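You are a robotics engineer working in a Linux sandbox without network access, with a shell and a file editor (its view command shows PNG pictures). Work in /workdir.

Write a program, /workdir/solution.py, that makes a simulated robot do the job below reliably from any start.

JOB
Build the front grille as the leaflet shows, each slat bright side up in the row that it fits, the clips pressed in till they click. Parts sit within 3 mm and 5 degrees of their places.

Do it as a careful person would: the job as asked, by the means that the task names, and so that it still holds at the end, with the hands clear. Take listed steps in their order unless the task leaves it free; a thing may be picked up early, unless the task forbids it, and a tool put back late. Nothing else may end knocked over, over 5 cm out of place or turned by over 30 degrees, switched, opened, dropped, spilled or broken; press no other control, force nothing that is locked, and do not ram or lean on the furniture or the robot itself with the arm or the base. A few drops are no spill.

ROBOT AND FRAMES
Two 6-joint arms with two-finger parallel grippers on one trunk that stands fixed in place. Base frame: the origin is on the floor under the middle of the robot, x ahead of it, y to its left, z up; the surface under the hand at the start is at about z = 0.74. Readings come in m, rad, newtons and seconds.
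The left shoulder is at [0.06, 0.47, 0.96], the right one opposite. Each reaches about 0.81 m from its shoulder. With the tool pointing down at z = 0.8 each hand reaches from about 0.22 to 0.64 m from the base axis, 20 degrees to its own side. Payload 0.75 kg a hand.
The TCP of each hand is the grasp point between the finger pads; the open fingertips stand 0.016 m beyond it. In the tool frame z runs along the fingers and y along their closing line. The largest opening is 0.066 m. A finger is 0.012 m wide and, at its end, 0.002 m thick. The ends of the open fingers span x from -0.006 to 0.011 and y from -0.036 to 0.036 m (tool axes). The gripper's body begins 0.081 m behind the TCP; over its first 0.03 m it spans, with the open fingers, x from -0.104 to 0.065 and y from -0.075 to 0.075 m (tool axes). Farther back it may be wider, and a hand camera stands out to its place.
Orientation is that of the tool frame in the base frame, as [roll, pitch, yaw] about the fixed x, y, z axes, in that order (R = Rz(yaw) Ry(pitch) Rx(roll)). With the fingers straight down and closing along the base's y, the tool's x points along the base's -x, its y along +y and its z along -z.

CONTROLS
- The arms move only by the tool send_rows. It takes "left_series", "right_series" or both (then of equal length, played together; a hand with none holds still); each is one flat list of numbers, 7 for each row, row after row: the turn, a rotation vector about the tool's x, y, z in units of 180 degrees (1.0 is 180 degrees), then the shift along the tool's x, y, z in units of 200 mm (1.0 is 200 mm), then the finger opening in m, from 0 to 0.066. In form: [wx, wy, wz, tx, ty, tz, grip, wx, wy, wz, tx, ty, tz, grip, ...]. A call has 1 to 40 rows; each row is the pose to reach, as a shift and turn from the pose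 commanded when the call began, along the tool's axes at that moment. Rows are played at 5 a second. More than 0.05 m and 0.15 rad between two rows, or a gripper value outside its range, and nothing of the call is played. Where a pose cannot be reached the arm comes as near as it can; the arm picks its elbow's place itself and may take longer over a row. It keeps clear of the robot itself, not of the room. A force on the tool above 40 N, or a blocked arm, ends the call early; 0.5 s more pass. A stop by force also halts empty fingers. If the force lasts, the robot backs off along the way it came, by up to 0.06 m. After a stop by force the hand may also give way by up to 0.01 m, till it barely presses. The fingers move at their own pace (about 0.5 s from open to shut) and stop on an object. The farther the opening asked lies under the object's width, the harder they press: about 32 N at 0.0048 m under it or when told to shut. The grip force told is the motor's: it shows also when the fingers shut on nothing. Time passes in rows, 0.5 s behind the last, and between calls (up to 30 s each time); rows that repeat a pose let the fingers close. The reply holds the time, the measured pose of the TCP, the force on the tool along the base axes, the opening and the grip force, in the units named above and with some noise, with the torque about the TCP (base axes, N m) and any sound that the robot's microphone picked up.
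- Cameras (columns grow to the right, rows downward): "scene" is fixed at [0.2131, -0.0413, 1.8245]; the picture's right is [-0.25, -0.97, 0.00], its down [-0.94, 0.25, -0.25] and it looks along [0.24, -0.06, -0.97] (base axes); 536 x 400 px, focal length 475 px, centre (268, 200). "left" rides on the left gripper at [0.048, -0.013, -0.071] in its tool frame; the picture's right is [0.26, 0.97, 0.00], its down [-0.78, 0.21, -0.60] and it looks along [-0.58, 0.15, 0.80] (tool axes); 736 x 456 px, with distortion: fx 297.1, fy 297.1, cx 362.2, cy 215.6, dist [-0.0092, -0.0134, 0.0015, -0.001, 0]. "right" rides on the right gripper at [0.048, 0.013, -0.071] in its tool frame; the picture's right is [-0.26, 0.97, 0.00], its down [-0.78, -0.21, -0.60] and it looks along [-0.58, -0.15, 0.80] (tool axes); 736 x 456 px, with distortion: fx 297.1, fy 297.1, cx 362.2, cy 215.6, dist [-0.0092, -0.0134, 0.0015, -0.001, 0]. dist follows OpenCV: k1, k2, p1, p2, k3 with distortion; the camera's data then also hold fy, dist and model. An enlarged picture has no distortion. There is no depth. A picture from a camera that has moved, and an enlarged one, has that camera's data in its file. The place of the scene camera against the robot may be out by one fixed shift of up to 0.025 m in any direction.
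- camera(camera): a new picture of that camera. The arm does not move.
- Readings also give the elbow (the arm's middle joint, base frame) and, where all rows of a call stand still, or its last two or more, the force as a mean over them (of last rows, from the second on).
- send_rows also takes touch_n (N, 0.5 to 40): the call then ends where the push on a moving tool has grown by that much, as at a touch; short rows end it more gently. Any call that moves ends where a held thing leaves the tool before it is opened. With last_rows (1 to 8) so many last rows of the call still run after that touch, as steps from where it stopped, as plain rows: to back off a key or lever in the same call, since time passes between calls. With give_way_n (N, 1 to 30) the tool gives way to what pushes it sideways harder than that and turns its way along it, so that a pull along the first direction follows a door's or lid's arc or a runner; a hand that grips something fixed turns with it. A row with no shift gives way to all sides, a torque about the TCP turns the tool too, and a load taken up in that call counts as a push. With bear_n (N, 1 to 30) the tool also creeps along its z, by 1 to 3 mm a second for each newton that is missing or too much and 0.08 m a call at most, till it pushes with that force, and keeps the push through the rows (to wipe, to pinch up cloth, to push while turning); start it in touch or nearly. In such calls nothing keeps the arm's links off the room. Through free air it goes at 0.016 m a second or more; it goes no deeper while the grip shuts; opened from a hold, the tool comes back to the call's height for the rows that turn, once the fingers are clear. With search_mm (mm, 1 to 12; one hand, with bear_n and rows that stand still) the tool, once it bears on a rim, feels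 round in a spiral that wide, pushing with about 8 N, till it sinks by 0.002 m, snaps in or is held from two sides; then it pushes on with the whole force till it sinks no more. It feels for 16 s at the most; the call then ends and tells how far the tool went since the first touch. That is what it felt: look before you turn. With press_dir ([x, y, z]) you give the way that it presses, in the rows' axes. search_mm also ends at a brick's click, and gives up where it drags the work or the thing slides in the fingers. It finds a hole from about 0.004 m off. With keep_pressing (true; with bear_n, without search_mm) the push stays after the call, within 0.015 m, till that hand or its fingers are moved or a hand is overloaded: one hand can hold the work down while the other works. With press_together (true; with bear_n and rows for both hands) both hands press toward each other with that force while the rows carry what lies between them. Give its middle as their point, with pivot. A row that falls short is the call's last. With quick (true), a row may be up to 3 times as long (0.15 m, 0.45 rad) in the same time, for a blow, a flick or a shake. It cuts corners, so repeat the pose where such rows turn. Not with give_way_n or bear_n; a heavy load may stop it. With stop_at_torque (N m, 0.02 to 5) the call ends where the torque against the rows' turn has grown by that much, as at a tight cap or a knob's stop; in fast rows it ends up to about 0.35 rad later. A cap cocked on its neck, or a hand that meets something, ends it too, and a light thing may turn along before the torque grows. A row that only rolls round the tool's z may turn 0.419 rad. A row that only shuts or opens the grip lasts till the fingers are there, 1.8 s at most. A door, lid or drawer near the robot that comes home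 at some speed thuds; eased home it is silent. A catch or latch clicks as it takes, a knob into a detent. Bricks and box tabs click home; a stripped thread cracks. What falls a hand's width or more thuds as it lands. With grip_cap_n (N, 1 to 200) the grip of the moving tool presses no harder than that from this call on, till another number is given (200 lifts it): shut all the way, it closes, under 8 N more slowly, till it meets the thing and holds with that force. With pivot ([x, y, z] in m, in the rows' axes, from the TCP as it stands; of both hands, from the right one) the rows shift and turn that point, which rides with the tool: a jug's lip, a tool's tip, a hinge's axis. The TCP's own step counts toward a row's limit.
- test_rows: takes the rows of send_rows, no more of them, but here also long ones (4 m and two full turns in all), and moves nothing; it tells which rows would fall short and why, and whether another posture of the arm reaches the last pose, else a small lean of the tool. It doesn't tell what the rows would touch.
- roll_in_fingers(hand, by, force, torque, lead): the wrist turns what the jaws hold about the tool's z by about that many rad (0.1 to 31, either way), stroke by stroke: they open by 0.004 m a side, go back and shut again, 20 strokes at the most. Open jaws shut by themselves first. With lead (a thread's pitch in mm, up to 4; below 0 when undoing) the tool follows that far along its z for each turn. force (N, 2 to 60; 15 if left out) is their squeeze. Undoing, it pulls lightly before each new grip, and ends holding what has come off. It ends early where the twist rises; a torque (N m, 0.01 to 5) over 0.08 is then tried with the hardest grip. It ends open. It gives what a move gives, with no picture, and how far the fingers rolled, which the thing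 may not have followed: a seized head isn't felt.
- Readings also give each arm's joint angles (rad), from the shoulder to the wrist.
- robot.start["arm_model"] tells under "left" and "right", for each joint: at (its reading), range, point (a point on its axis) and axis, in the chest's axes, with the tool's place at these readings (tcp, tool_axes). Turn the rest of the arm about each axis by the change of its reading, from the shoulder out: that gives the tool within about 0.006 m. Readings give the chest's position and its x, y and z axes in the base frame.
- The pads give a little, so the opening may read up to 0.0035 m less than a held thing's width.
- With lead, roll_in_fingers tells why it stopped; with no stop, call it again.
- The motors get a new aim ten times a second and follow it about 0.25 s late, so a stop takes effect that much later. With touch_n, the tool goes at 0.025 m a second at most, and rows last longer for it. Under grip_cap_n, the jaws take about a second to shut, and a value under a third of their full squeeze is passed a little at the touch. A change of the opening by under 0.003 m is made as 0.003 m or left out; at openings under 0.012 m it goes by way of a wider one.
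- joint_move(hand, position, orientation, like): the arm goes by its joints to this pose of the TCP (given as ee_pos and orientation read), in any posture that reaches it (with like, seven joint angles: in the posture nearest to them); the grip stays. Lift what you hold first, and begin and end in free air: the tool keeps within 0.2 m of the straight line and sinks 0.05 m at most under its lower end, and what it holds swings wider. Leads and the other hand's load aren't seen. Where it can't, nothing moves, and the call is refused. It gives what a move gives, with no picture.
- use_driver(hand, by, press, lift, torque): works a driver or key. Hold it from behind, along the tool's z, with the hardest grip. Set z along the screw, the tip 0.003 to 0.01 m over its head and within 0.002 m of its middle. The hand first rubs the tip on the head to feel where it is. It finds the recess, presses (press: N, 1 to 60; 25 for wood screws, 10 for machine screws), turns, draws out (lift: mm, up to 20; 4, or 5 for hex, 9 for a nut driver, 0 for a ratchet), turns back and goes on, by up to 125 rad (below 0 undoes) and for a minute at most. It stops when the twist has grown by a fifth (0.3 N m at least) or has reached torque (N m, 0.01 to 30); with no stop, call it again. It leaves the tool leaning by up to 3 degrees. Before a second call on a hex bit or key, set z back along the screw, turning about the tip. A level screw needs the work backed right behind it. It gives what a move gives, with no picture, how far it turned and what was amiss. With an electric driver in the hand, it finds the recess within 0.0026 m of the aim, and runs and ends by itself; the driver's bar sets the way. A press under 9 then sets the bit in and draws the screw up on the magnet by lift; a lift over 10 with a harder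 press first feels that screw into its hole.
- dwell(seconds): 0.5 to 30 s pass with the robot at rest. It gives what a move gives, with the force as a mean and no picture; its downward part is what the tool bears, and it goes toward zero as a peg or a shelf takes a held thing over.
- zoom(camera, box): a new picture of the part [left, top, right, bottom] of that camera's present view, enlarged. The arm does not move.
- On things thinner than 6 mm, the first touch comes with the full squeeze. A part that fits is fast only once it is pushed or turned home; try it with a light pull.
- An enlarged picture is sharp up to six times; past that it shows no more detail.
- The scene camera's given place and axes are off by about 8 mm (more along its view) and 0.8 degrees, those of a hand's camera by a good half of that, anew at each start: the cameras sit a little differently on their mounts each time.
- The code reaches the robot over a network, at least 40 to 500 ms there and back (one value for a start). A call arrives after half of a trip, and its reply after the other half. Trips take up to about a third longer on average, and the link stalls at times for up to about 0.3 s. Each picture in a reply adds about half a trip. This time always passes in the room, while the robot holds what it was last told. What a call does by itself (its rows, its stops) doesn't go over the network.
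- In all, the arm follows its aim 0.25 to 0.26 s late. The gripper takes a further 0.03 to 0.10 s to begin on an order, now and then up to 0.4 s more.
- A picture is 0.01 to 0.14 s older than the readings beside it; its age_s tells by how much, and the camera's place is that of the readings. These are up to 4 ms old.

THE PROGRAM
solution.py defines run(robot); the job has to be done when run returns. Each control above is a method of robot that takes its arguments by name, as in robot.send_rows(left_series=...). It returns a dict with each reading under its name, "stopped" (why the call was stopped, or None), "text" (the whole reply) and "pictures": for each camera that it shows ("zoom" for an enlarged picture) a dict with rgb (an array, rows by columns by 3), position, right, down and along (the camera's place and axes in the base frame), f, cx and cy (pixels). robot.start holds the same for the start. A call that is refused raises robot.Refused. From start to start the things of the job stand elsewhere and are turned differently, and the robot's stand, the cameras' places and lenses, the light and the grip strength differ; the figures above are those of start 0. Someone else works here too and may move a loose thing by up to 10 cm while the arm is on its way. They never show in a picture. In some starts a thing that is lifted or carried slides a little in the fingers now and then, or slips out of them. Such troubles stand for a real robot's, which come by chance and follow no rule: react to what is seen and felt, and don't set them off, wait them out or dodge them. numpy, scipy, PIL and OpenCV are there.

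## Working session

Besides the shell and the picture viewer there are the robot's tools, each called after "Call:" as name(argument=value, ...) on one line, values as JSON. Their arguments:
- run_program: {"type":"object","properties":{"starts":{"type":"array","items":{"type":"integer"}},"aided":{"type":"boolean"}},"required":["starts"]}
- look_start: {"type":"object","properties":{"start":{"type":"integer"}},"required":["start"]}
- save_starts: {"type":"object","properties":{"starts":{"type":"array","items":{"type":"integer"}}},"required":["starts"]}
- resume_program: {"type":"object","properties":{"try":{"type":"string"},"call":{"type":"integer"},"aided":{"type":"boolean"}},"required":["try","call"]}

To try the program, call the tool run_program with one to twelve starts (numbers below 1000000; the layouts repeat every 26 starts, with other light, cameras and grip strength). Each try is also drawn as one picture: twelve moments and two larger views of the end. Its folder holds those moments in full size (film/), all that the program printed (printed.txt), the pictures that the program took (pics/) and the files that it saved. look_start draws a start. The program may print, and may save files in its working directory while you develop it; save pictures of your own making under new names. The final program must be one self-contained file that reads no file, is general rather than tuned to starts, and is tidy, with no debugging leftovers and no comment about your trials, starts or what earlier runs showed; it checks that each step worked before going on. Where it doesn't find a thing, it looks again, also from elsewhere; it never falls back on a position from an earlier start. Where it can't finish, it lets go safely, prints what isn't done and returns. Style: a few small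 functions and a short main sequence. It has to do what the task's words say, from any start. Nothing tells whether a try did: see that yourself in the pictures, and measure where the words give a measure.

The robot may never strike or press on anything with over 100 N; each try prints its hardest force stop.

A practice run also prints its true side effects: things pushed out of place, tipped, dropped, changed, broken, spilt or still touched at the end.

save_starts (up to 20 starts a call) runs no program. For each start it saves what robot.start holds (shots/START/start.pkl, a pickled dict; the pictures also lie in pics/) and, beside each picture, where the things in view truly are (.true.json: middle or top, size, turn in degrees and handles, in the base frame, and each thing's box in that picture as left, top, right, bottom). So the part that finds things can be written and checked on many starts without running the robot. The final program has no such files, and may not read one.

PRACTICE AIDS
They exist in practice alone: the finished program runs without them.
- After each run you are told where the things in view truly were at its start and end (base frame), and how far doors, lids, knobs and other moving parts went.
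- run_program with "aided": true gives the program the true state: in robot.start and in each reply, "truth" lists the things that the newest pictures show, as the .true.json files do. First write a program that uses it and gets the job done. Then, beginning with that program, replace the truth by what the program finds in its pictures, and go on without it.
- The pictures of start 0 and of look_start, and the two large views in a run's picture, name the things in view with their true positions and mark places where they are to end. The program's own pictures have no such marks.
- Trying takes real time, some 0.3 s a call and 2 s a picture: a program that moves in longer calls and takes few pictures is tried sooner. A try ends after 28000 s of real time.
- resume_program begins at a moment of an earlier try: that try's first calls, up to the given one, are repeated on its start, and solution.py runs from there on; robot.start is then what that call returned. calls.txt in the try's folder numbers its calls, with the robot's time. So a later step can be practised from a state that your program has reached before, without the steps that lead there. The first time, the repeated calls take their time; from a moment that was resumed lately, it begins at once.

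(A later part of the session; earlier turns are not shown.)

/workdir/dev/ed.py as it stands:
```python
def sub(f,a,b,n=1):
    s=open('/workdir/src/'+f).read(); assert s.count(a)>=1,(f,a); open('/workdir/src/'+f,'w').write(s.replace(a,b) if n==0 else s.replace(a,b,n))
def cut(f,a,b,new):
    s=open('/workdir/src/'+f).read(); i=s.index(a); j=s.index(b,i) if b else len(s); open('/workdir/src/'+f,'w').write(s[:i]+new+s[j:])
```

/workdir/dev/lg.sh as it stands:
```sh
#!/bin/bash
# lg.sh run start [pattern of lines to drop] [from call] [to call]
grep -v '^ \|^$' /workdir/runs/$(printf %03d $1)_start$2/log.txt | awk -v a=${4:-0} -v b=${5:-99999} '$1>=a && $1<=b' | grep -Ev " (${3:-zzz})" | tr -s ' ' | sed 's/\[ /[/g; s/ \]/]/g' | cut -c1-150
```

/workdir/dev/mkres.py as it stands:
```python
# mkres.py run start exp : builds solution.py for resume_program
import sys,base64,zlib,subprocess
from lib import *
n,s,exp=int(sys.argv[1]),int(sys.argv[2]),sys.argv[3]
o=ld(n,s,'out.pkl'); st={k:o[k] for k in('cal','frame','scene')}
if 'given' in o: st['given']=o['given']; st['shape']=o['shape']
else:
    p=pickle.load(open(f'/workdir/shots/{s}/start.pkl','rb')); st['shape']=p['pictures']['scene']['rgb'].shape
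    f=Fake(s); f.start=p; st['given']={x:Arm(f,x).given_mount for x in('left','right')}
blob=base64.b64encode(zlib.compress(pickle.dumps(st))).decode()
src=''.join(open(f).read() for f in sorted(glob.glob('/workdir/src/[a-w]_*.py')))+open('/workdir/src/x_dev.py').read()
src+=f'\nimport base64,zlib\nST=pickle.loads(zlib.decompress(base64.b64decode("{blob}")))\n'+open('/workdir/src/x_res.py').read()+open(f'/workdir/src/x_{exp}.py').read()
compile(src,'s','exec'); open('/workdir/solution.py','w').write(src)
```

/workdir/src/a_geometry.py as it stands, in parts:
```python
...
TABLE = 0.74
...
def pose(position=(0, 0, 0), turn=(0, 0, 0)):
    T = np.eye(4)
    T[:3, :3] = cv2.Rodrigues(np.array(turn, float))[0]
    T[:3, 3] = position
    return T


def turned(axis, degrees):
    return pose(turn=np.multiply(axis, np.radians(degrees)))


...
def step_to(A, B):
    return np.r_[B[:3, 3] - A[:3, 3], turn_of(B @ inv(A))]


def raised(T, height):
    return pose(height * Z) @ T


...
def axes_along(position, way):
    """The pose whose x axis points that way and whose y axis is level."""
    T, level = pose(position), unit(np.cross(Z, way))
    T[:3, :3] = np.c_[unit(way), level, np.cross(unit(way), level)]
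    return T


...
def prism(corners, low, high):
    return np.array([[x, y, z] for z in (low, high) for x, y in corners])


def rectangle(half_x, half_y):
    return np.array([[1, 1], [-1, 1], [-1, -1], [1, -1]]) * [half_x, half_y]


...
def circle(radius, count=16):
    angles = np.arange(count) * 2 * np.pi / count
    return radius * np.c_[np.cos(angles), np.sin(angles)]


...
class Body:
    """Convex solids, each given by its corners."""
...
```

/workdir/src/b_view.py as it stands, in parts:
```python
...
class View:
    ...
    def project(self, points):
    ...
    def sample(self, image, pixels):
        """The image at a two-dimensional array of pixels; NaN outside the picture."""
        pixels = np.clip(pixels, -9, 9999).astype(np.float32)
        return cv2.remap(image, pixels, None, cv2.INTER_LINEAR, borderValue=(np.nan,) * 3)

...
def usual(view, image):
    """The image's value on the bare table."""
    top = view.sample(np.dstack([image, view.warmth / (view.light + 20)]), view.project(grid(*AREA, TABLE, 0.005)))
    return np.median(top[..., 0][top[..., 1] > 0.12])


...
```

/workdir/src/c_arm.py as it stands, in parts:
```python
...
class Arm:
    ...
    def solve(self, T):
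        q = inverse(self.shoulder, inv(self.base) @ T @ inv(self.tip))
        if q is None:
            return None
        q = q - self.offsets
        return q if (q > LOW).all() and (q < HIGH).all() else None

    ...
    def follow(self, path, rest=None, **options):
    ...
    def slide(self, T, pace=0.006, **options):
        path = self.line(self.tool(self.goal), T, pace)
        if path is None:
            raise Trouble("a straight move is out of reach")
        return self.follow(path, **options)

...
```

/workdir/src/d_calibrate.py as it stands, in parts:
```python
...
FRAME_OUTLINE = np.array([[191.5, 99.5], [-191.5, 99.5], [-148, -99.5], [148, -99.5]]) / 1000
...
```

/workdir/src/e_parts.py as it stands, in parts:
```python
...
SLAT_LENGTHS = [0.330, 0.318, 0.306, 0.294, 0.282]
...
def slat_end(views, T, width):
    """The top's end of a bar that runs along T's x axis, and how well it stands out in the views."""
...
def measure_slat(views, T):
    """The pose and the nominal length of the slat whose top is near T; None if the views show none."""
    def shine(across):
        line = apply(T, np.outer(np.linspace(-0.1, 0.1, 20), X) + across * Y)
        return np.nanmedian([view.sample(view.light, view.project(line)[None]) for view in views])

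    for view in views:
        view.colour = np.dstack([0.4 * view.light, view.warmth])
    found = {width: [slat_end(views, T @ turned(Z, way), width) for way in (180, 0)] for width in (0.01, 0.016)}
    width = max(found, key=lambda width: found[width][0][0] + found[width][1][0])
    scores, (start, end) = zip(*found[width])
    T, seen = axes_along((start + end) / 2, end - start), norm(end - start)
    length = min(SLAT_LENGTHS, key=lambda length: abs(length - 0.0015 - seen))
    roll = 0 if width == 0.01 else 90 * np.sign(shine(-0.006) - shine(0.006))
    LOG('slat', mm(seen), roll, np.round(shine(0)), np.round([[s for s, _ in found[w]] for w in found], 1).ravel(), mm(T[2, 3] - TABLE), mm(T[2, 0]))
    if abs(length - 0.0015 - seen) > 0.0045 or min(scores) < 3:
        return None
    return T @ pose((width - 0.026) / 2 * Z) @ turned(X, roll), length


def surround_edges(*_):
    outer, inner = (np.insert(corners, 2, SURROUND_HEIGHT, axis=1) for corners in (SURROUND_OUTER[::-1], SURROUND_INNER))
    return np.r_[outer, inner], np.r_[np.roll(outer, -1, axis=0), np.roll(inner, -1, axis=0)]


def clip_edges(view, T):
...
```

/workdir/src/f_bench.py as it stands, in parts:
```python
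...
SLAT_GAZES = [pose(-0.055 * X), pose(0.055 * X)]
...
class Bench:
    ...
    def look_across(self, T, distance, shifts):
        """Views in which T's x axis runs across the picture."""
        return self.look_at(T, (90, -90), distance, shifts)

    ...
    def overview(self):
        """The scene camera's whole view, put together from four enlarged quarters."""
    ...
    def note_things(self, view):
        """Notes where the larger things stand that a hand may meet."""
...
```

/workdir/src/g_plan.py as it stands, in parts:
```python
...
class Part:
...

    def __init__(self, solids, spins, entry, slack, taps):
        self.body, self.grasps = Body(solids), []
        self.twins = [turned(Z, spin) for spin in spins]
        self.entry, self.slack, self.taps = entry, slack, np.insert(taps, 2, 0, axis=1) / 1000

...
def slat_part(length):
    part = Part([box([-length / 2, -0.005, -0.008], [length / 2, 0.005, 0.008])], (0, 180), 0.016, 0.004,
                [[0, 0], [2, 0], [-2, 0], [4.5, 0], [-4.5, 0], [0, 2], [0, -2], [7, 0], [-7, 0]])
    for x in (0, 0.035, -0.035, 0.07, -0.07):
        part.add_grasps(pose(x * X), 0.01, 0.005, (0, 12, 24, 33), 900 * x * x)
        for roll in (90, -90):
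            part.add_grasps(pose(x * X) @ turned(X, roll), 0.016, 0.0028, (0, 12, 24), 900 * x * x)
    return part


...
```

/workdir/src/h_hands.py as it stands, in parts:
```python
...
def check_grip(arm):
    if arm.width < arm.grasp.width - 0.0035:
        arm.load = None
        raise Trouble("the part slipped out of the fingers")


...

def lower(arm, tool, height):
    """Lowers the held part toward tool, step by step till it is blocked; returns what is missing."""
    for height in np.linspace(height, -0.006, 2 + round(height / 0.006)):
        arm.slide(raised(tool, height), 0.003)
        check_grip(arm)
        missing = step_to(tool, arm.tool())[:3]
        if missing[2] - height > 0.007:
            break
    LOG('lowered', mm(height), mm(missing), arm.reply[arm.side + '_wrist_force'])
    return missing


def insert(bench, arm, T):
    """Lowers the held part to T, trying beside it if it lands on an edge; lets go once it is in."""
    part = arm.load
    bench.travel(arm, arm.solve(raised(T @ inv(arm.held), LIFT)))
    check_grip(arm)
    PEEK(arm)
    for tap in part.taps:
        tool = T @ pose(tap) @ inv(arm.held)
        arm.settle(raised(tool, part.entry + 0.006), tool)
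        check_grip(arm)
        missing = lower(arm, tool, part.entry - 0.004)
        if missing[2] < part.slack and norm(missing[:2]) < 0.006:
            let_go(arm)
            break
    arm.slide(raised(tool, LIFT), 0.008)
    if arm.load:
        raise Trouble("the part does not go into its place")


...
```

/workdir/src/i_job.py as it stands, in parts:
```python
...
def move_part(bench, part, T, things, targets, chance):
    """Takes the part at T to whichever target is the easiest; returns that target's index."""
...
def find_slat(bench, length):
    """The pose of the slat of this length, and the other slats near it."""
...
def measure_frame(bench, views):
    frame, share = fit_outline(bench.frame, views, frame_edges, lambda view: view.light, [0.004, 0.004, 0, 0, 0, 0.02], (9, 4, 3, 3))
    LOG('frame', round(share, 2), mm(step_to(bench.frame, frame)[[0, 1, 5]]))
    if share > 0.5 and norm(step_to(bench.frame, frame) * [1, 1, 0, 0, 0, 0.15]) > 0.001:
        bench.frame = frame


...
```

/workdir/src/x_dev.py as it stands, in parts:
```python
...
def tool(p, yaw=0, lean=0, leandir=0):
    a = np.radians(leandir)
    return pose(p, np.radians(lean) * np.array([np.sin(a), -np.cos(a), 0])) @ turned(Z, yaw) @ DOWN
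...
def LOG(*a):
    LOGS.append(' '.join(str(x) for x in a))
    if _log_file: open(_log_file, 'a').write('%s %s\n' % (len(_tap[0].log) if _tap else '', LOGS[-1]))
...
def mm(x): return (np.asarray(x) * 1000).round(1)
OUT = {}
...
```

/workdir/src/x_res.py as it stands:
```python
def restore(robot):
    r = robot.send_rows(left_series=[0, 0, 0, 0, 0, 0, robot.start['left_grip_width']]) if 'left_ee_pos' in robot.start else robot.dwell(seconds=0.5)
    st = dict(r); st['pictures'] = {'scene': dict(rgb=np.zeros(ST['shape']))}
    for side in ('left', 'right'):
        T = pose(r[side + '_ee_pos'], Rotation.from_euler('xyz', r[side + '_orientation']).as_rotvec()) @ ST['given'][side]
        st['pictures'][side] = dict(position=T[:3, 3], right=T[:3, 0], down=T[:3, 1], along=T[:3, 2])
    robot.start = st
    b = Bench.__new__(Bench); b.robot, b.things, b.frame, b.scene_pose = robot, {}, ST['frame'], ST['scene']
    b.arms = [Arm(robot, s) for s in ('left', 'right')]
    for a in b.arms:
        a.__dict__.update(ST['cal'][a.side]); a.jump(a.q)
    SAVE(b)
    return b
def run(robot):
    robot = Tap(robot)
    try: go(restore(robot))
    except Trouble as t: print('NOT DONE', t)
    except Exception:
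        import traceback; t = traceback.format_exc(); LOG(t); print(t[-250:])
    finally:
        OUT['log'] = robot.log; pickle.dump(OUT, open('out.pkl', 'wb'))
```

```bash
cd /workdir/dev && python3 - <<'E'
from ed import *
cut('e_parts.py','    found = {width: [slat_end','def surround_edges(','''    found = {width: [slat_end(views, T @ turned(Z, way), width) for way in (180, 0)] for width in (0.01, 0.016)}
    (a, start), (b, end) = found[0.01]
    T, roll, depth = axes_along((start + end) / 2, end - start), 0, 0.007
    LOG('shine', round(shine(0), 2), np.round([[s for s, _ in found[w]] for w in found], 1).ravel())
    if shine(0) < 0.4:
        roll, depth = 180, 0.008
        if sum(score for score, _ in found[0.016]) > a + b - 0.5:
            (a, start), (b, end) = found[0.016]
            T, depth = axes_along((start + end) / 2, end - start), 0.005
            roll = 90 * np.sign(shine(-0.006) - shine(0.006))
    misses = np.abs(np.array(SLAT_LENGTHS) - 0.0015 - norm(end - start))
    LOG('slat', mm(norm(end - start)), roll, mm(T[2, 3] - TABLE), mm(T[2, 0]))
    if misses.min() < 0.0045 and min(a, b) > 3.2:
        return T @ pose(-depth * Z) @ turned(X, roll), SLAT_LENGTHS[misses.argmin()]


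''')
sub('e_parts.py','return np.nanmedian([view.sample(view.light, view.project(line)[None]) for view in views])','return np.nanmedian([view.sample(view.light, view.project(line)[None]) / usual(view, view.light) for view in views])')
cut('h_hands.py','def lower(','def insert(','''def lower(arm, part, T, tool):
    """Lowers the held part to T in small circles till it is blocked; returns what is missing."""
    for top in np.arange(part.entry + 0.004, -0.004, -0.004):
        ring = circle(1, 8) * part.sway * (top > 0.004) @ T[:3, :2].T
        shifts = ring + np.outer(np.linspace(top, top - 0.004, 8), Z)
        path = [arm.solve(pose(shift) @ tool) for shift in [*shifts, (top - 0.004) * Z]]
        arm.follow([q for q in path if q is not None])
        check_grip(arm)
        missing = step_to(tool, arm.tool())[:3]
        LOG('  low', mm(top - 0.004), mm(missing @ T[:3, :3]), arm.reply[arm.side + '_wrist_force'])
        if missing[2] - top > 0.003:
            break
    return missing


''')
sub('h_hands.py','missing = lower(arm, tool, part.entry - 0.004)','missing = lower(arm, part, T, tool)')
sub('g_plan.py','def __init__(self, solids, spins, entry, slack, taps):','def __init__(self, solids, spins, entry, slack, taps, sway=0):')
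sub('g_plan.py','self.entry, self.slack, self.taps = entry, slack, np.insert(taps, 2, 0, axis=1) / 1000','self.entry, self.slack, self.taps, self.sway = entry, slack, np.insert(taps, 2, 0, axis=1) / 1000, np.divide(sway, 1000)')
sub('g_plan.py','''0.016, 0.004,
                [[0, 0], [2, 0], [-2, 0], [4.5, 0], [-4.5, 0], [0, 2], [0, -2], [7, 0], [-7, 0]])''','''0.016, 0.003,
                [[0, 0]], (3, 1.5))''')
E
cat > ../src/x_wig.py <<'E'
def go(b):
    b.note_things(b.overview())
    rng = np.random.default_rng(1); row = 0
    length, seat = SLAT_LENGTHS[row], pose([0, 0.054 - 0.027 * row, 0.016])
    T, nb = find_slat(b, length)
    for off in ([0,0],[2.5,0],[-2.5,0],[0,1.8],[0,-1.8],[3.5,1],[-3.5,-1],[2,-2],[-2,2],[0,0]):
        LOG('=== off', off)
        part = slat_part(length); part.slack = 1
        move_part(b, part, T, [(Body([prism(FRAME_OUTLINE, 0, 0.008)]), b.frame)] + nb, [b.frame @ seat @ pose([off[0] / 1000, off[1] / 1000, 0])], lambda: 0)
        views = b.look_across(b.frame @ seat, 0.27, SLAT_GAZES)
        measure_frame(b, views)
        T, _ = measure_slat(views, raised(b.frame @ seat, 0.008))
        LOG('SEATED', mm(step_to(seat, inv(b.frame) @ T)))
E
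sed -i 's/^    PEEK(arm)$//' ../src/h_hands.py; cat ../runs/025_start18/calls.txt | sed -n 66,72p | cut -c1-150; python3 mkres.py 25 18 wig
```

```text
66 134.3 s zoom
67 135.7 s send_rows
68 135.9 s zoom
69 139.2 s send_rows
70 142.0 s send_rows
71 142.2 s zoom
72 142.5 s zoom
```

Call:
resume_program(try="025_start18", call=70, aided=true)

```text
start 18: the program ran to its end; ended at 320 s after 93 calls; force stops 0; side effects: none; picture: runs/026_start18/film.png
truly, at the start (base frame, m): grille frame middle [0.398, 0.045, 0.755], turned -88.0 degrees; shortest grille slat middle [0.433, 0.332, 0.76], turned 7.0 degrees; short grille slat middle [0.418, 0.451, 0.76], turned 7.0 degrees; medium grille slat middle [0.531, 0.276, 0.745], turned -175.0 degrees; long grille slat middle [0.428, 0.372, 0.76], turned 7.0 degrees; longest grille slat middle [0.423, 0.411, 0.76], turned 7.0 degrees; grille surround middle [0.479, -0.412, 0.747], turned -10.0 degrees; push clip middle [0.572, 0.075, 0.752], turned -23.0 degrees; push clip middle [0.573, 0.038, 0.766], turned -78.0 degrees; push clip middle [0.585, 0.004, 0.752], turned -153.0 degrees; push clip middle [0.595, -0.07, 0.766], turned -78.0 degrees; slat rest middle [0.428, 0.372, 0.746], turned 7.0 degrees; clip stand middle [0.578, 0.011, 0.757], turned -78.0 degrees
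truly, at the end (base frame, m): grille frame middle [0.399, 0.044, 0.755], turned -88.0 degrees; shortest grille slat middle [0.433, 0.332, 0.76], turned 7.0 degrees; short grille slat middle [0.418, 0.451, 0.76], turned 7.0 degrees; medium grille slat middle [0.531, 0.276, 0.745], turned -175.0 degrees; long grille slat middle [0.428, 0.372, 0.76], turned 7.0 degrees; longest grille slat middle [0.454, 0.046, 0.756], turned -89.0 degrees; grille surround middle [0.479, -0.412, 0.747], turned -10.0 degrees; push clip middle [0.572, 0.075, 0.752], turned -23.0 degrees; push clip middle [0.585, 0.004, 0.752], turned -153.0 degrees; push clip middle [0.595, -0.07, 0.766], turned -78.0 degrees; clip stand middle [0.578, 0.011, 0.757], turned -78.0 degrees; slat rest middle [0.428, 0.372, 0.746], turned 7.0 degrees; leaflet middle [0.763, 0.02, 0.873], turned -91.0 degrees
NOT DONE the part slipped out of the fingers
```

```bash
cd /workdir && dev/lg.sh 26 18 'make good|things|shine'
```

```text
19 slat 284.8 0 36.5 -52.7
19 slat 327.2 0 27.0 6.1
19 slat 315.6 0 27.0 12.7
19 === off [0, 0]
19 plan 1.7 l [0. 0. -5.] 0 c0.0 0.022; l [0. 0. -5.] 0 c1.7 0.019;
26 settle 4 [-0.1 -0.4 0.3 -1.9 -0.6 2.1]
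28 closed left 8.9 10.0 [0.3 -0.4 0. -1. 2.4 -2.]
36 settle 5 [-0.6 -0.3 -0. 1.8 0.8 -2.7]
37 low 16.0 [0.3 0.1 19.2] [10.9, -11.0, -3.0]
38 low 12.0 [0.5 0.4 15.9] [9.3, -10.6, -2.5]
39 low 8.0 [-0.5 -0.6 12.1] [-3.6, 3.0, -2.9]
40 low 4.0 [-0.1 -0.1 6.1] [10.6, -11.5, -4.7]
41 low 0.0 [-0.6 0.2 1.4] [-1.5, 2.0, 2.7]
42 low -4.0 [-0.6 0.6 0.8] [-3.1, 2.0, 7.1]
50 frame 0.91 [1.3 -0.6 -3.1]
50 slat 326.0 0 23.0 -0.0
50 SEATED [-0.2 0.2 0. -0. 0. 1.2]
50 === off [2.5, 0]
50 plan 3.2 l [-35. 0. -5.] 0 c1.6 0.022; l [-35. 0. -5.] 0 c1.6 0.019;
56 settle 3 [-0.2 -0.9 0.3 1.9 -1.4 0.3]
61 closed left 8.9 10.0 [-0.8 0.8 -3.1 -2.8 -2.5 4.7]
69 settle 5 [0. -0.2 0.2 0.4 0.5 4.1]
70 low 16.0 [-0.5 3.1 20.9] [6.2, -6.9, -1.3]
71 low 12.0 [-0.2 0.6 15.5] [3.6, -4.1, -1.7]
72 low 8.0 [-0.2 2.1 15.9] [1.3, -1.6, 0.3]
80 frame 0.89 [0. 0.3 1.5]
80 slat 326.8 0 22.5 3.1
80 SEATED [-0.2 0.2 -0.5 0. -3.1 3.7]
80 === off [-2.5, 0]
80 plan 3.9 l [-35. 0. -5.] 0 c2.3 0.022; l [-35. 0. -5.] 0 c1.6 0.019;
87 settle 4 [-0.8 0. 0.2 5.7 5.7 1.2]
92 closed left 8.9 10.0 [0.2 1. -2.4 0.2 -2.8 -3.9]
93 STOP send_rows stopped in row 6 (left hand): the held thing left the tool; the commanded pose is now the measured one
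```

```bash
cd /workdir && dev/lg.sh 26 18 'zzz' | grep -E 'shine|make good' | head -12; cd dev; python3 - <<'E'
from ed import *
sub('h_hands.py','if missing[2] - top > 0.003:','if missing[2] - top > 0.007:')
s=open('/workdir/src/x_wig.py').read()
s=s.replace("        move_part(b,","        try: move_part(b,").replace("lambda: 0)\n","lambda: 0)\n        except Trouble as t: LOG('TROUBLE', t)\n").replace("+ nb, ",", ").replace('[0,0],[2.5,0],','[2.5,0],')
open('/workdir/src/x_wig.py','w').write(s)
E
python3 mkres.py 25 18 wig
```

```text
19 shine 1.04 [2.5 5.6 2.4 4.9]
19 shine 0.88 [5.5 5.5 4.9 4.9]
19 shine 0.84 [5.4 5.4 5. 5.2]
27 make good [-0.3 -0.5 -0.2] [-0.3 -0.5 -0.2]
50 shine 0.95 [5.2 5.3 4.2 4.1]
60 make good [-0.1 -0.6 2.1] [0.7 -1. 2.7]
80 shine 0.94 [5.2 5.2 4.1 4.1]
91 make good [0.2 -0.7 2.3] [0.2 -0.2 2.1]
```

Call:
resume_program(try="025_start18", call=70)

```text
start 18: the program ran to its end; ended at 664 s after 256 calls; force stops 0; side effects: none; picture: runs/027_start18/film.png
truly, at the start (base frame, m): grille frame middle [0.398, 0.045, 0.755], turned -88.0 degrees; shortest grille slat middle [0.433, 0.332, 0.76], turned 7.0 degrees; short grille slat middle [0.418, 0.451, 0.76], turned 7.0 degrees; medium grille slat middle [0.531, 0.276, 0.745], turned -175.0 degrees; long grille slat middle [0.428, 0.372, 0.76], turned 7.0 degrees; longest grille slat middle [0.423, 0.411, 0.76], turned 7.0 degrees; grille surround middle [0.479, -0.412, 0.747], turned -10.0 degrees; push clip middle [0.572, 0.075, 0.752], turned -23.0 degrees; push clip middle [0.573, 0.038, 0.766], turned -78.0 degrees; push clip middle [0.585, 0.004, 0.752], turned -153.0 degrees; push clip middle [0.595, -0.07, 0.766], turned -78.0 degrees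; slat rest middle [0.428, 0.372, 0.746], turned 7.0 degrees; clip stand middle [0.578, 0.011, 0.757], turned -78.0 degrees
truly, at the end (base frame, m): grille frame middle [0.4, 0.048, 0.755], turned -88.0 degrees; shortest grille slat middle [0.433, 0.332, 0.76], turned 7.0 degrees; short grille slat middle [0.418, 0.451, 0.76], turned 7.0 degrees; medium grille slat middle [0.531, 0.276, 0.745], turned -175.0 degrees; long grille slat middle [0.428, 0.372, 0.76], turned 7.0 degrees; longest grille slat middle [0.454, 0.049, 0.756], turned -88.0 degrees; grille surround middle [0.479, -0.412, 0.747], turned -10.0 degrees; push clip middle [0.572, 0.075, 0.752], turned -23.0 degrees; push clip middle [0.573, 0.038, 0.766], turned -78.0 degrees; push clip middle [0.585, 0.004, 0.752], turned -153.0 degrees; push clip middle [0.595, -0.07, 0.766], turned -78.0 degrees; clip stand middle [0.578, 0.011, 0.757], turned -78.0 degrees; leaflet middle [0.763, 0.02, 0.873], turned -91.0 degrees; slat rest middle [0.428, 0.372, 0.746], turned 7.0 degrees
```

```bash
cd /workdir && dev/lg.sh 27 18 'make good|things|shine|slat|settle|plan' | sed 's/\] \[.*,.*\]$/]/'
```

```text
19 === off [2.5, 0]
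27 closed left 8.9 10.0 [0.7 -0.1 -0.2 0.8 -1.5 2.]
33 low 16.0 [-0.2 1. 18.7]
34 low 12.0 [1.8 1.1 16.2]
35 low 8.0 [2.5 1. 13.4]
36 low 4.0 [2.3 1.1 11.9]
37 low 0.0 [1.6 1.3 6.7]
38 low -4.0 [1.7 1.4 6.7]
46 frame 0.97 [0. 0.2 -0.6]
46 SEATED [4.7 2.6 9. 0.3 -49.1 13.5]
46 === off [-2.5, 0]
57 closed left 8.9 10.0 [0.3 -0.5 -0.3 3.3 3.6 -4.1]
64 low 16.0 [0.5 1.6 19.7]
65 low 12.0 [0.4 -0.2 16.1]
66 low 8.0 [1.8 -1.4 12.3]
67 low 4.0 [2. -0.5 6.1]
68 low 0.0 [1.9 -0.7 2.2]
69 low -4.0 [1.8 -0.5 0.6]
77 frame 0.87 [0.4 0.5 0.2]
77 SEATED [-0.6 0.8 -1. 0. 0. 2.4]
77 === off [0, 1.8]
82 closed left 8.9 10.0 [0.2 0.4 -0.4 -3.8 -1.6 -1.5]
88 low 16.0 [-2.1 2.2 18.6]
89 low 12.0 [0.2 -0.9 14.5]
90 low 8.0 [0.2 -0.5 10.2]
91 low 4.0 [-0.6 -0.8 5.9]
92 low 0.0 [-1. -1.4 -0.8]
93 low -4.0 [-0.9 -1.1 -0.8]
101 frame 0.87 [2.1 1. -2.2]
101 SEATED [0.2 -0.2 -0.5 -0. 3.1 1.2]
101 === off [0, -1.8]
109 closed left 8.9 10.0 [-0.4 0.9 -0.5 -1.8 -1.6 0.9]
113 low 16.0 [-1. -0.8 16.1]
114 low 12.0 [-1. -0.2 13.5]
115 low 8.0 [-0.2 -0.5 8.8]
116 low 4.0 [-0.2 -0.5 5.9]
117 low 0.0 [-0.2 -0.5 1.]
118 low -4.0 [0.2 -0. 0.9]
126 frame 0.86 [-0.8 0.7 1.8]
126 SEATED [0.6 0.4 1. 0. 0. 2.5]
126 === off [3.5, 1]
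134 TROUBLE the fingers did not get hold of the part
140 frame 0.93 [0.2 -0.1 -0.2]
140 SEATED [0.6 0.4 -1. 0. 0. 2.4]
140 === off [-3.5, -1]
150 closed left 8.9 10.0 [-1.1 2. -2.4 -8.5 -7.5 2.2]
155 low 16.0 [1.8 0.2 18.9]
156 low 12.0 [1.1 0.7 13.7]
157 low 8.0 [2.2 -0.3 10.]
158 low 4.0 [2.7 -0.5 6.9]
159 low 0.0 [1.2 -0.4 1.]
160 low -4.0 [1.5 -0.4 -1.]
168 frame 0.87 [-0.6 1.3 1.3]
168 SEATED [-0.4 0.2 0. 0. 0. 1.2]
168 === off [2, -2]
180 closed left 8.9 10.0 [0.4 0.6 -0. -3.5 -3.6 1.8]
187 low 16.0 [2.1 1. 19.9]
188 low 12.0 [0.1 1.1 13.9]
189 low 8.0 [0.9 1.8 12.]
190 low 4.0 [-0.6 1.6 8.6]
191 low 0.0 [-0.4 1.6 6.9]
192 low -4.0 [-0.3 1.8 6.9]
200 frame 0.91 [0.3 0.4 1.]
200 SEATED [-0.4 0.6 -0.5 0. -3.1 3.7]
200 === off [-2, 2]
211 closed left 8.9 10.0 [0.3 0.9 -1.3 0.5 1.2 -3.3]
218 low 16.0 [1.3 1. 20.4]
219 low 12.0 [1.6 2.3 16.3]
220 low 8.0 [1.1 2.3 15.5]
221 low 4.0 [2.7 3.3 15.5]
229 frame 0.93 [1.1 0.7 0.5]
229 SEATED [0.4 0. 0. 0. -0. 2.5]
229 === off [0, 0]
237 closed left 8.9 10.0 [0.3 1. 0.1 -1.4 0.4 1.8]
243 low 16.0 [1.2 1.1 19.5]
244 low 12.0 [0.1 0.3 15.4]
245 low 8.0 [1. -0.7 12.1]
246 low 4.0 [0.9 -0.5 6.1]
247 low 0.0 [0.4 -0.3 2.1]
248 low -4.0 [1.1 -0.1 0.1]
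256 frame 0.88 [0.6 -0.5 1.2]
256 SEATED [0.6 0.8 -1. 0. -6.1 2.4]
```

```bash
cd /workdir/dev && python3 - <<'E'
from ed import *
cut('h_hands.py','def lower(','def insert(','''def lower(arm, part, T, tool):
    """Lowers the held part to T, swaying it past the edges, till it is blocked; returns what is missing."""
    corners, trace = itertools.cycle(rectangle(*part.sway) @ T[:3, :2].T), []
    for height in np.arange(part.entry + 0.001, -0.006, -0.002):
        swaying = step_to(tool, arm.tool())[2] > part.slack + 0.002
        arm.slide(pose(swaying * next(corners) + height * Z) @ tool, 0.003)
        check_grip(arm)
        missing = step_to(tool, arm.tool())[:3]
        trace.append('%.1f,%.1f,%.0f' % tuple(mm(missing @ OUT['frame'][:3, :3])))
        if missing[2] - height > 0.012:
            break
    LOG('low', *trace, arm.reply[arm.side + '_wrist_force'])
    return missing


''')
sub('g_plan.py','taps, sway=0):','taps, sway=(0, 0)):')
s=open('/workdir/src/x_wig.py').read()
s=s.replace('; part.slack = 1','; part.taps = part.taps[:1]').replace('row = 0','row = 1')
open('/workdir/src/x_wig.py','w').write(s)
sub('h_hands.py','if missing[2] < part.slack and norm(missing[:2]) < 0.006:','if missing[2] < part.slack and norm(missing[:2]) < 0.006 or part.sway.any():')
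E
python3 mkres.py 25 18 wig
```

```text
(no output)
```

Call:
resume_program(try="025_start18", call=70)

```text
start 18: the program ran to its end; ended at 704 s after 325 calls; force stops 0; side effects: none; picture: runs/028_start18/film.png
truly, at the start (base frame, m): grille frame middle [0.398, 0.045, 0.755], turned -88.0 degrees; shortest grille slat middle [0.433, 0.332, 0.76], turned 7.0 degrees; short grille slat middle [0.418, 0.451, 0.76], turned 7.0 degrees; medium grille slat middle [0.531, 0.276, 0.745], turned -175.0 degrees; long grille slat middle [0.428, 0.372, 0.76], turned 7.0 degrees; longest grille slat middle [0.423, 0.411, 0.76], turned 7.0 degrees; grille surround middle [0.479, -0.412, 0.747], turned -10.0 degrees; push clip middle [0.572, 0.075, 0.752], turned -23.0 degrees; push clip middle [0.573, 0.038, 0.766], turned -78.0 degrees; push clip middle [0.585, 0.004, 0.752], turned -153.0 degrees; push clip middle [0.595, -0.07, 0.766], turned -78.0 degrees; slat rest middle [0.428, 0.372, 0.746], turned 7.0 degrees; clip stand middle [0.578, 0.011, 0.757], turned -78.0 degrees
truly, at the end (base frame, m): grille frame middle [0.402, 0.045, 0.755], turned -88.0 degrees; shortest grille slat middle [0.433, 0.332, 0.76], turned 7.0 degrees; short grille slat middle [0.418, 0.451, 0.76], turned 7.0 degrees; medium grille slat middle [0.531, 0.276, 0.745], turned -175.0 degrees; long grille slat middle [0.43, 0.045, 0.756], turned -88.0 degrees; longest grille slat middle [0.423, 0.411, 0.76], turned 7.0 degrees; grille surround middle [0.479, -0.412, 0.747], turned -10.0 degrees; push clip middle [0.572, 0.075, 0.752], turned -23.0 degrees; push clip middle [0.573, 0.038, 0.766], turned -78.0 degrees; push clip middle [0.585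, 0.004, 0.752], turned -153.0 degrees; push clip middle [0.595, -0.07, 0.766], turned -78.0 degrees; clip stand middle [0.578, 0.011, 0.757], turned -78.0 degrees; leaflet middle [0.763, 0.02, 0.873], turned -91.0 degrees; slat rest middle [0.428, 0.372, 0.746], turned 7.0 degrees
```

```bash
cd /workdir && sed -i 's/cut -c1-150/cut -c1-230/' dev/lg.sh; dev/lg.sh 28 18 'make good|things|shine|slat|settle|plan|closed'
```

```text
19 === off [2.5, 0]
44 low 2.9,1.2,18 -2.1,0.8,15 -1.9,-1.6,14 3.0,-1.9,13 5.2,-0.2,12 -1.3,-0.1,8 -1.6,-0.6,8 -0.3,-0.0,6 3.5,0.5,7 1.8,0.2,7 0.3,-0.4,6 3.9,0.3,7 [-8.5, 10.4, 9.2]
52 frame 0.87 [0.5 0.6 -2.8]
52 SEATED [7. 2. 10.5 0.2 -60.6 5.1]
52 === off [-2.5, 0]
78 low 3.8,2.9,20 -0.5,3.1,18 -1.0,1.6,18 3.0,-1.0,13 3.7,-0.7,11 2.1,-0.7,9 2.0,-1.7,9 3.6,-0.7,5 4.0,-0.2,4 3.7,-0.3,2 3.0,-0.2,2 3.1,-0.2,2 [-6.1, 5.0, 8.6]
86 frame 0.96 [1. 0.2 -2.9]
86 SEATED [0.4 0.2 -0.5 -0. 3.2 3.8]
86 === off [0, 1.8]
111 low 2.4,1.6,19 -3.0,2.1,16 -2.9,1.2,16 1.7,-1.7,14 3.7,-0.1,15 3.3,0.0,14 1.0,-2.0,9 1.1,-2.0,4 0.6,-2.2,1 0.6,-2.2,0 0.7,-2.1,0 0.6,-2.3,-0 [-7.5, 7.3, 6.3]
119 frame 0.95 [0.8 -0.3 -1.]
119 SEATED [1. 1.2 -0.5 -0. 3.2 2.5]
119 === off [0, -1.8]
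149 low 3.6,1.5,18 -2.3,1.9,16 -2.2,0.3,15 1.3,1.3,13 2.1,3.0,13 -0.5,2.0,10 -0.9,1.2,10 0.7,2.1,4 -0.4,2.0,1 -0.7,1.9,-0 -0.7,2.0,-1 -0.6,2.0,-1 [-2.8, 2.9, 6.6]
157 frame 0.86 [2.4 -0.1 -0.9]
157 SEATED [0.2 -0.6 -0.5 -0. 3.2 3.8]
157 === off [3.5, 1]
176 low 3.6,2.0,19 -3.7,3.5,16 -3.0,1.0,16 0.2,0.9,15 1.7,2.3,16 0.2,2.5,15 -0.2,2.3,15 0.4,3.4,15 [-11.0, 15.7, 10.9]
184 frame 0.91 [-0.3 0.1 0.6]
184 SEATED [3.2 5.6 14.5 -0. -3.2 -7.6]
184 === off [-3.5, -1]
215 low 3.8,2.2,19 -2.2,1.6,15 -2.2,-1.2,14 3.1,-0.2,12 3.8,0.0,11 2.7,-1.0,10 1.9,-1.7,10 3.3,-1.2,5 3.5,-0.6,3 2.2,-0.5,0 2.3,-0.5,-2 2.3,-0.5,-1 [-6.2, 4.3, 4.6]
223 frame 0.9 [-0.6 0.8 1.4]
223 SEATED [-1. -0.4 -1. -0. 0. 5.1]
223 === off [2, -2]
250 low 3.1,1.3,18 -3.2,2.5,15 -3.8,-0.4,14 0.3,0.0,14 3.1,2.1,12 -2.7,1.5,8 -3.5,0.5,6 -2.1,0.7,3 -2.1,1.2,2 -2.1,1.4,1 -2.5,1.5,-1 -2.4,1.6,-1 [-4.8, 6.6, 8.3]
258 frame 0.88 [0.4 0.7 1.8]
258 SEATED [0.2 0.6 0. -0. 0. 3.8]
258 === off [-2, 2]
281 low 2.1,0.6,18 -2.8,-0.1,16 -3.1,-0.6,15 2.2,-2.7,11 2.5,-1.9,9 0.8,-2.2,8 0.6,-3.0,8 2.4,-2.3,3 2.0,-1.9,1 1.9,-1.8,0 1.9,-1.8,0 2.0,-1.8,0 [1.1, -4.0, 8.8]
289 frame 0.88 [0.9 0.9 2.4]
289 SEATED [0.8 0.2 0. 0. 0. 1.3]
289 === off [0, 0]
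317 low 3.8,2.8,19 -2.2,2.5,16 -1.0,0.2,16 2.3,-0.2,14 3.1,0.4,15 1.4,-0.7,11 0.2,-1.3,9 2.0,-0.6,3 1.9,-0.5,1 1.7,-0.5,0 1.7,-0.4,0 1.8,-0.4,0 [-3.2, 0.1, 8.9]
325 frame 0.92 [0.5 -0.8 -1.9]
325 SEATED [1.6 0.6 0. 0. -0. 1.3]
```

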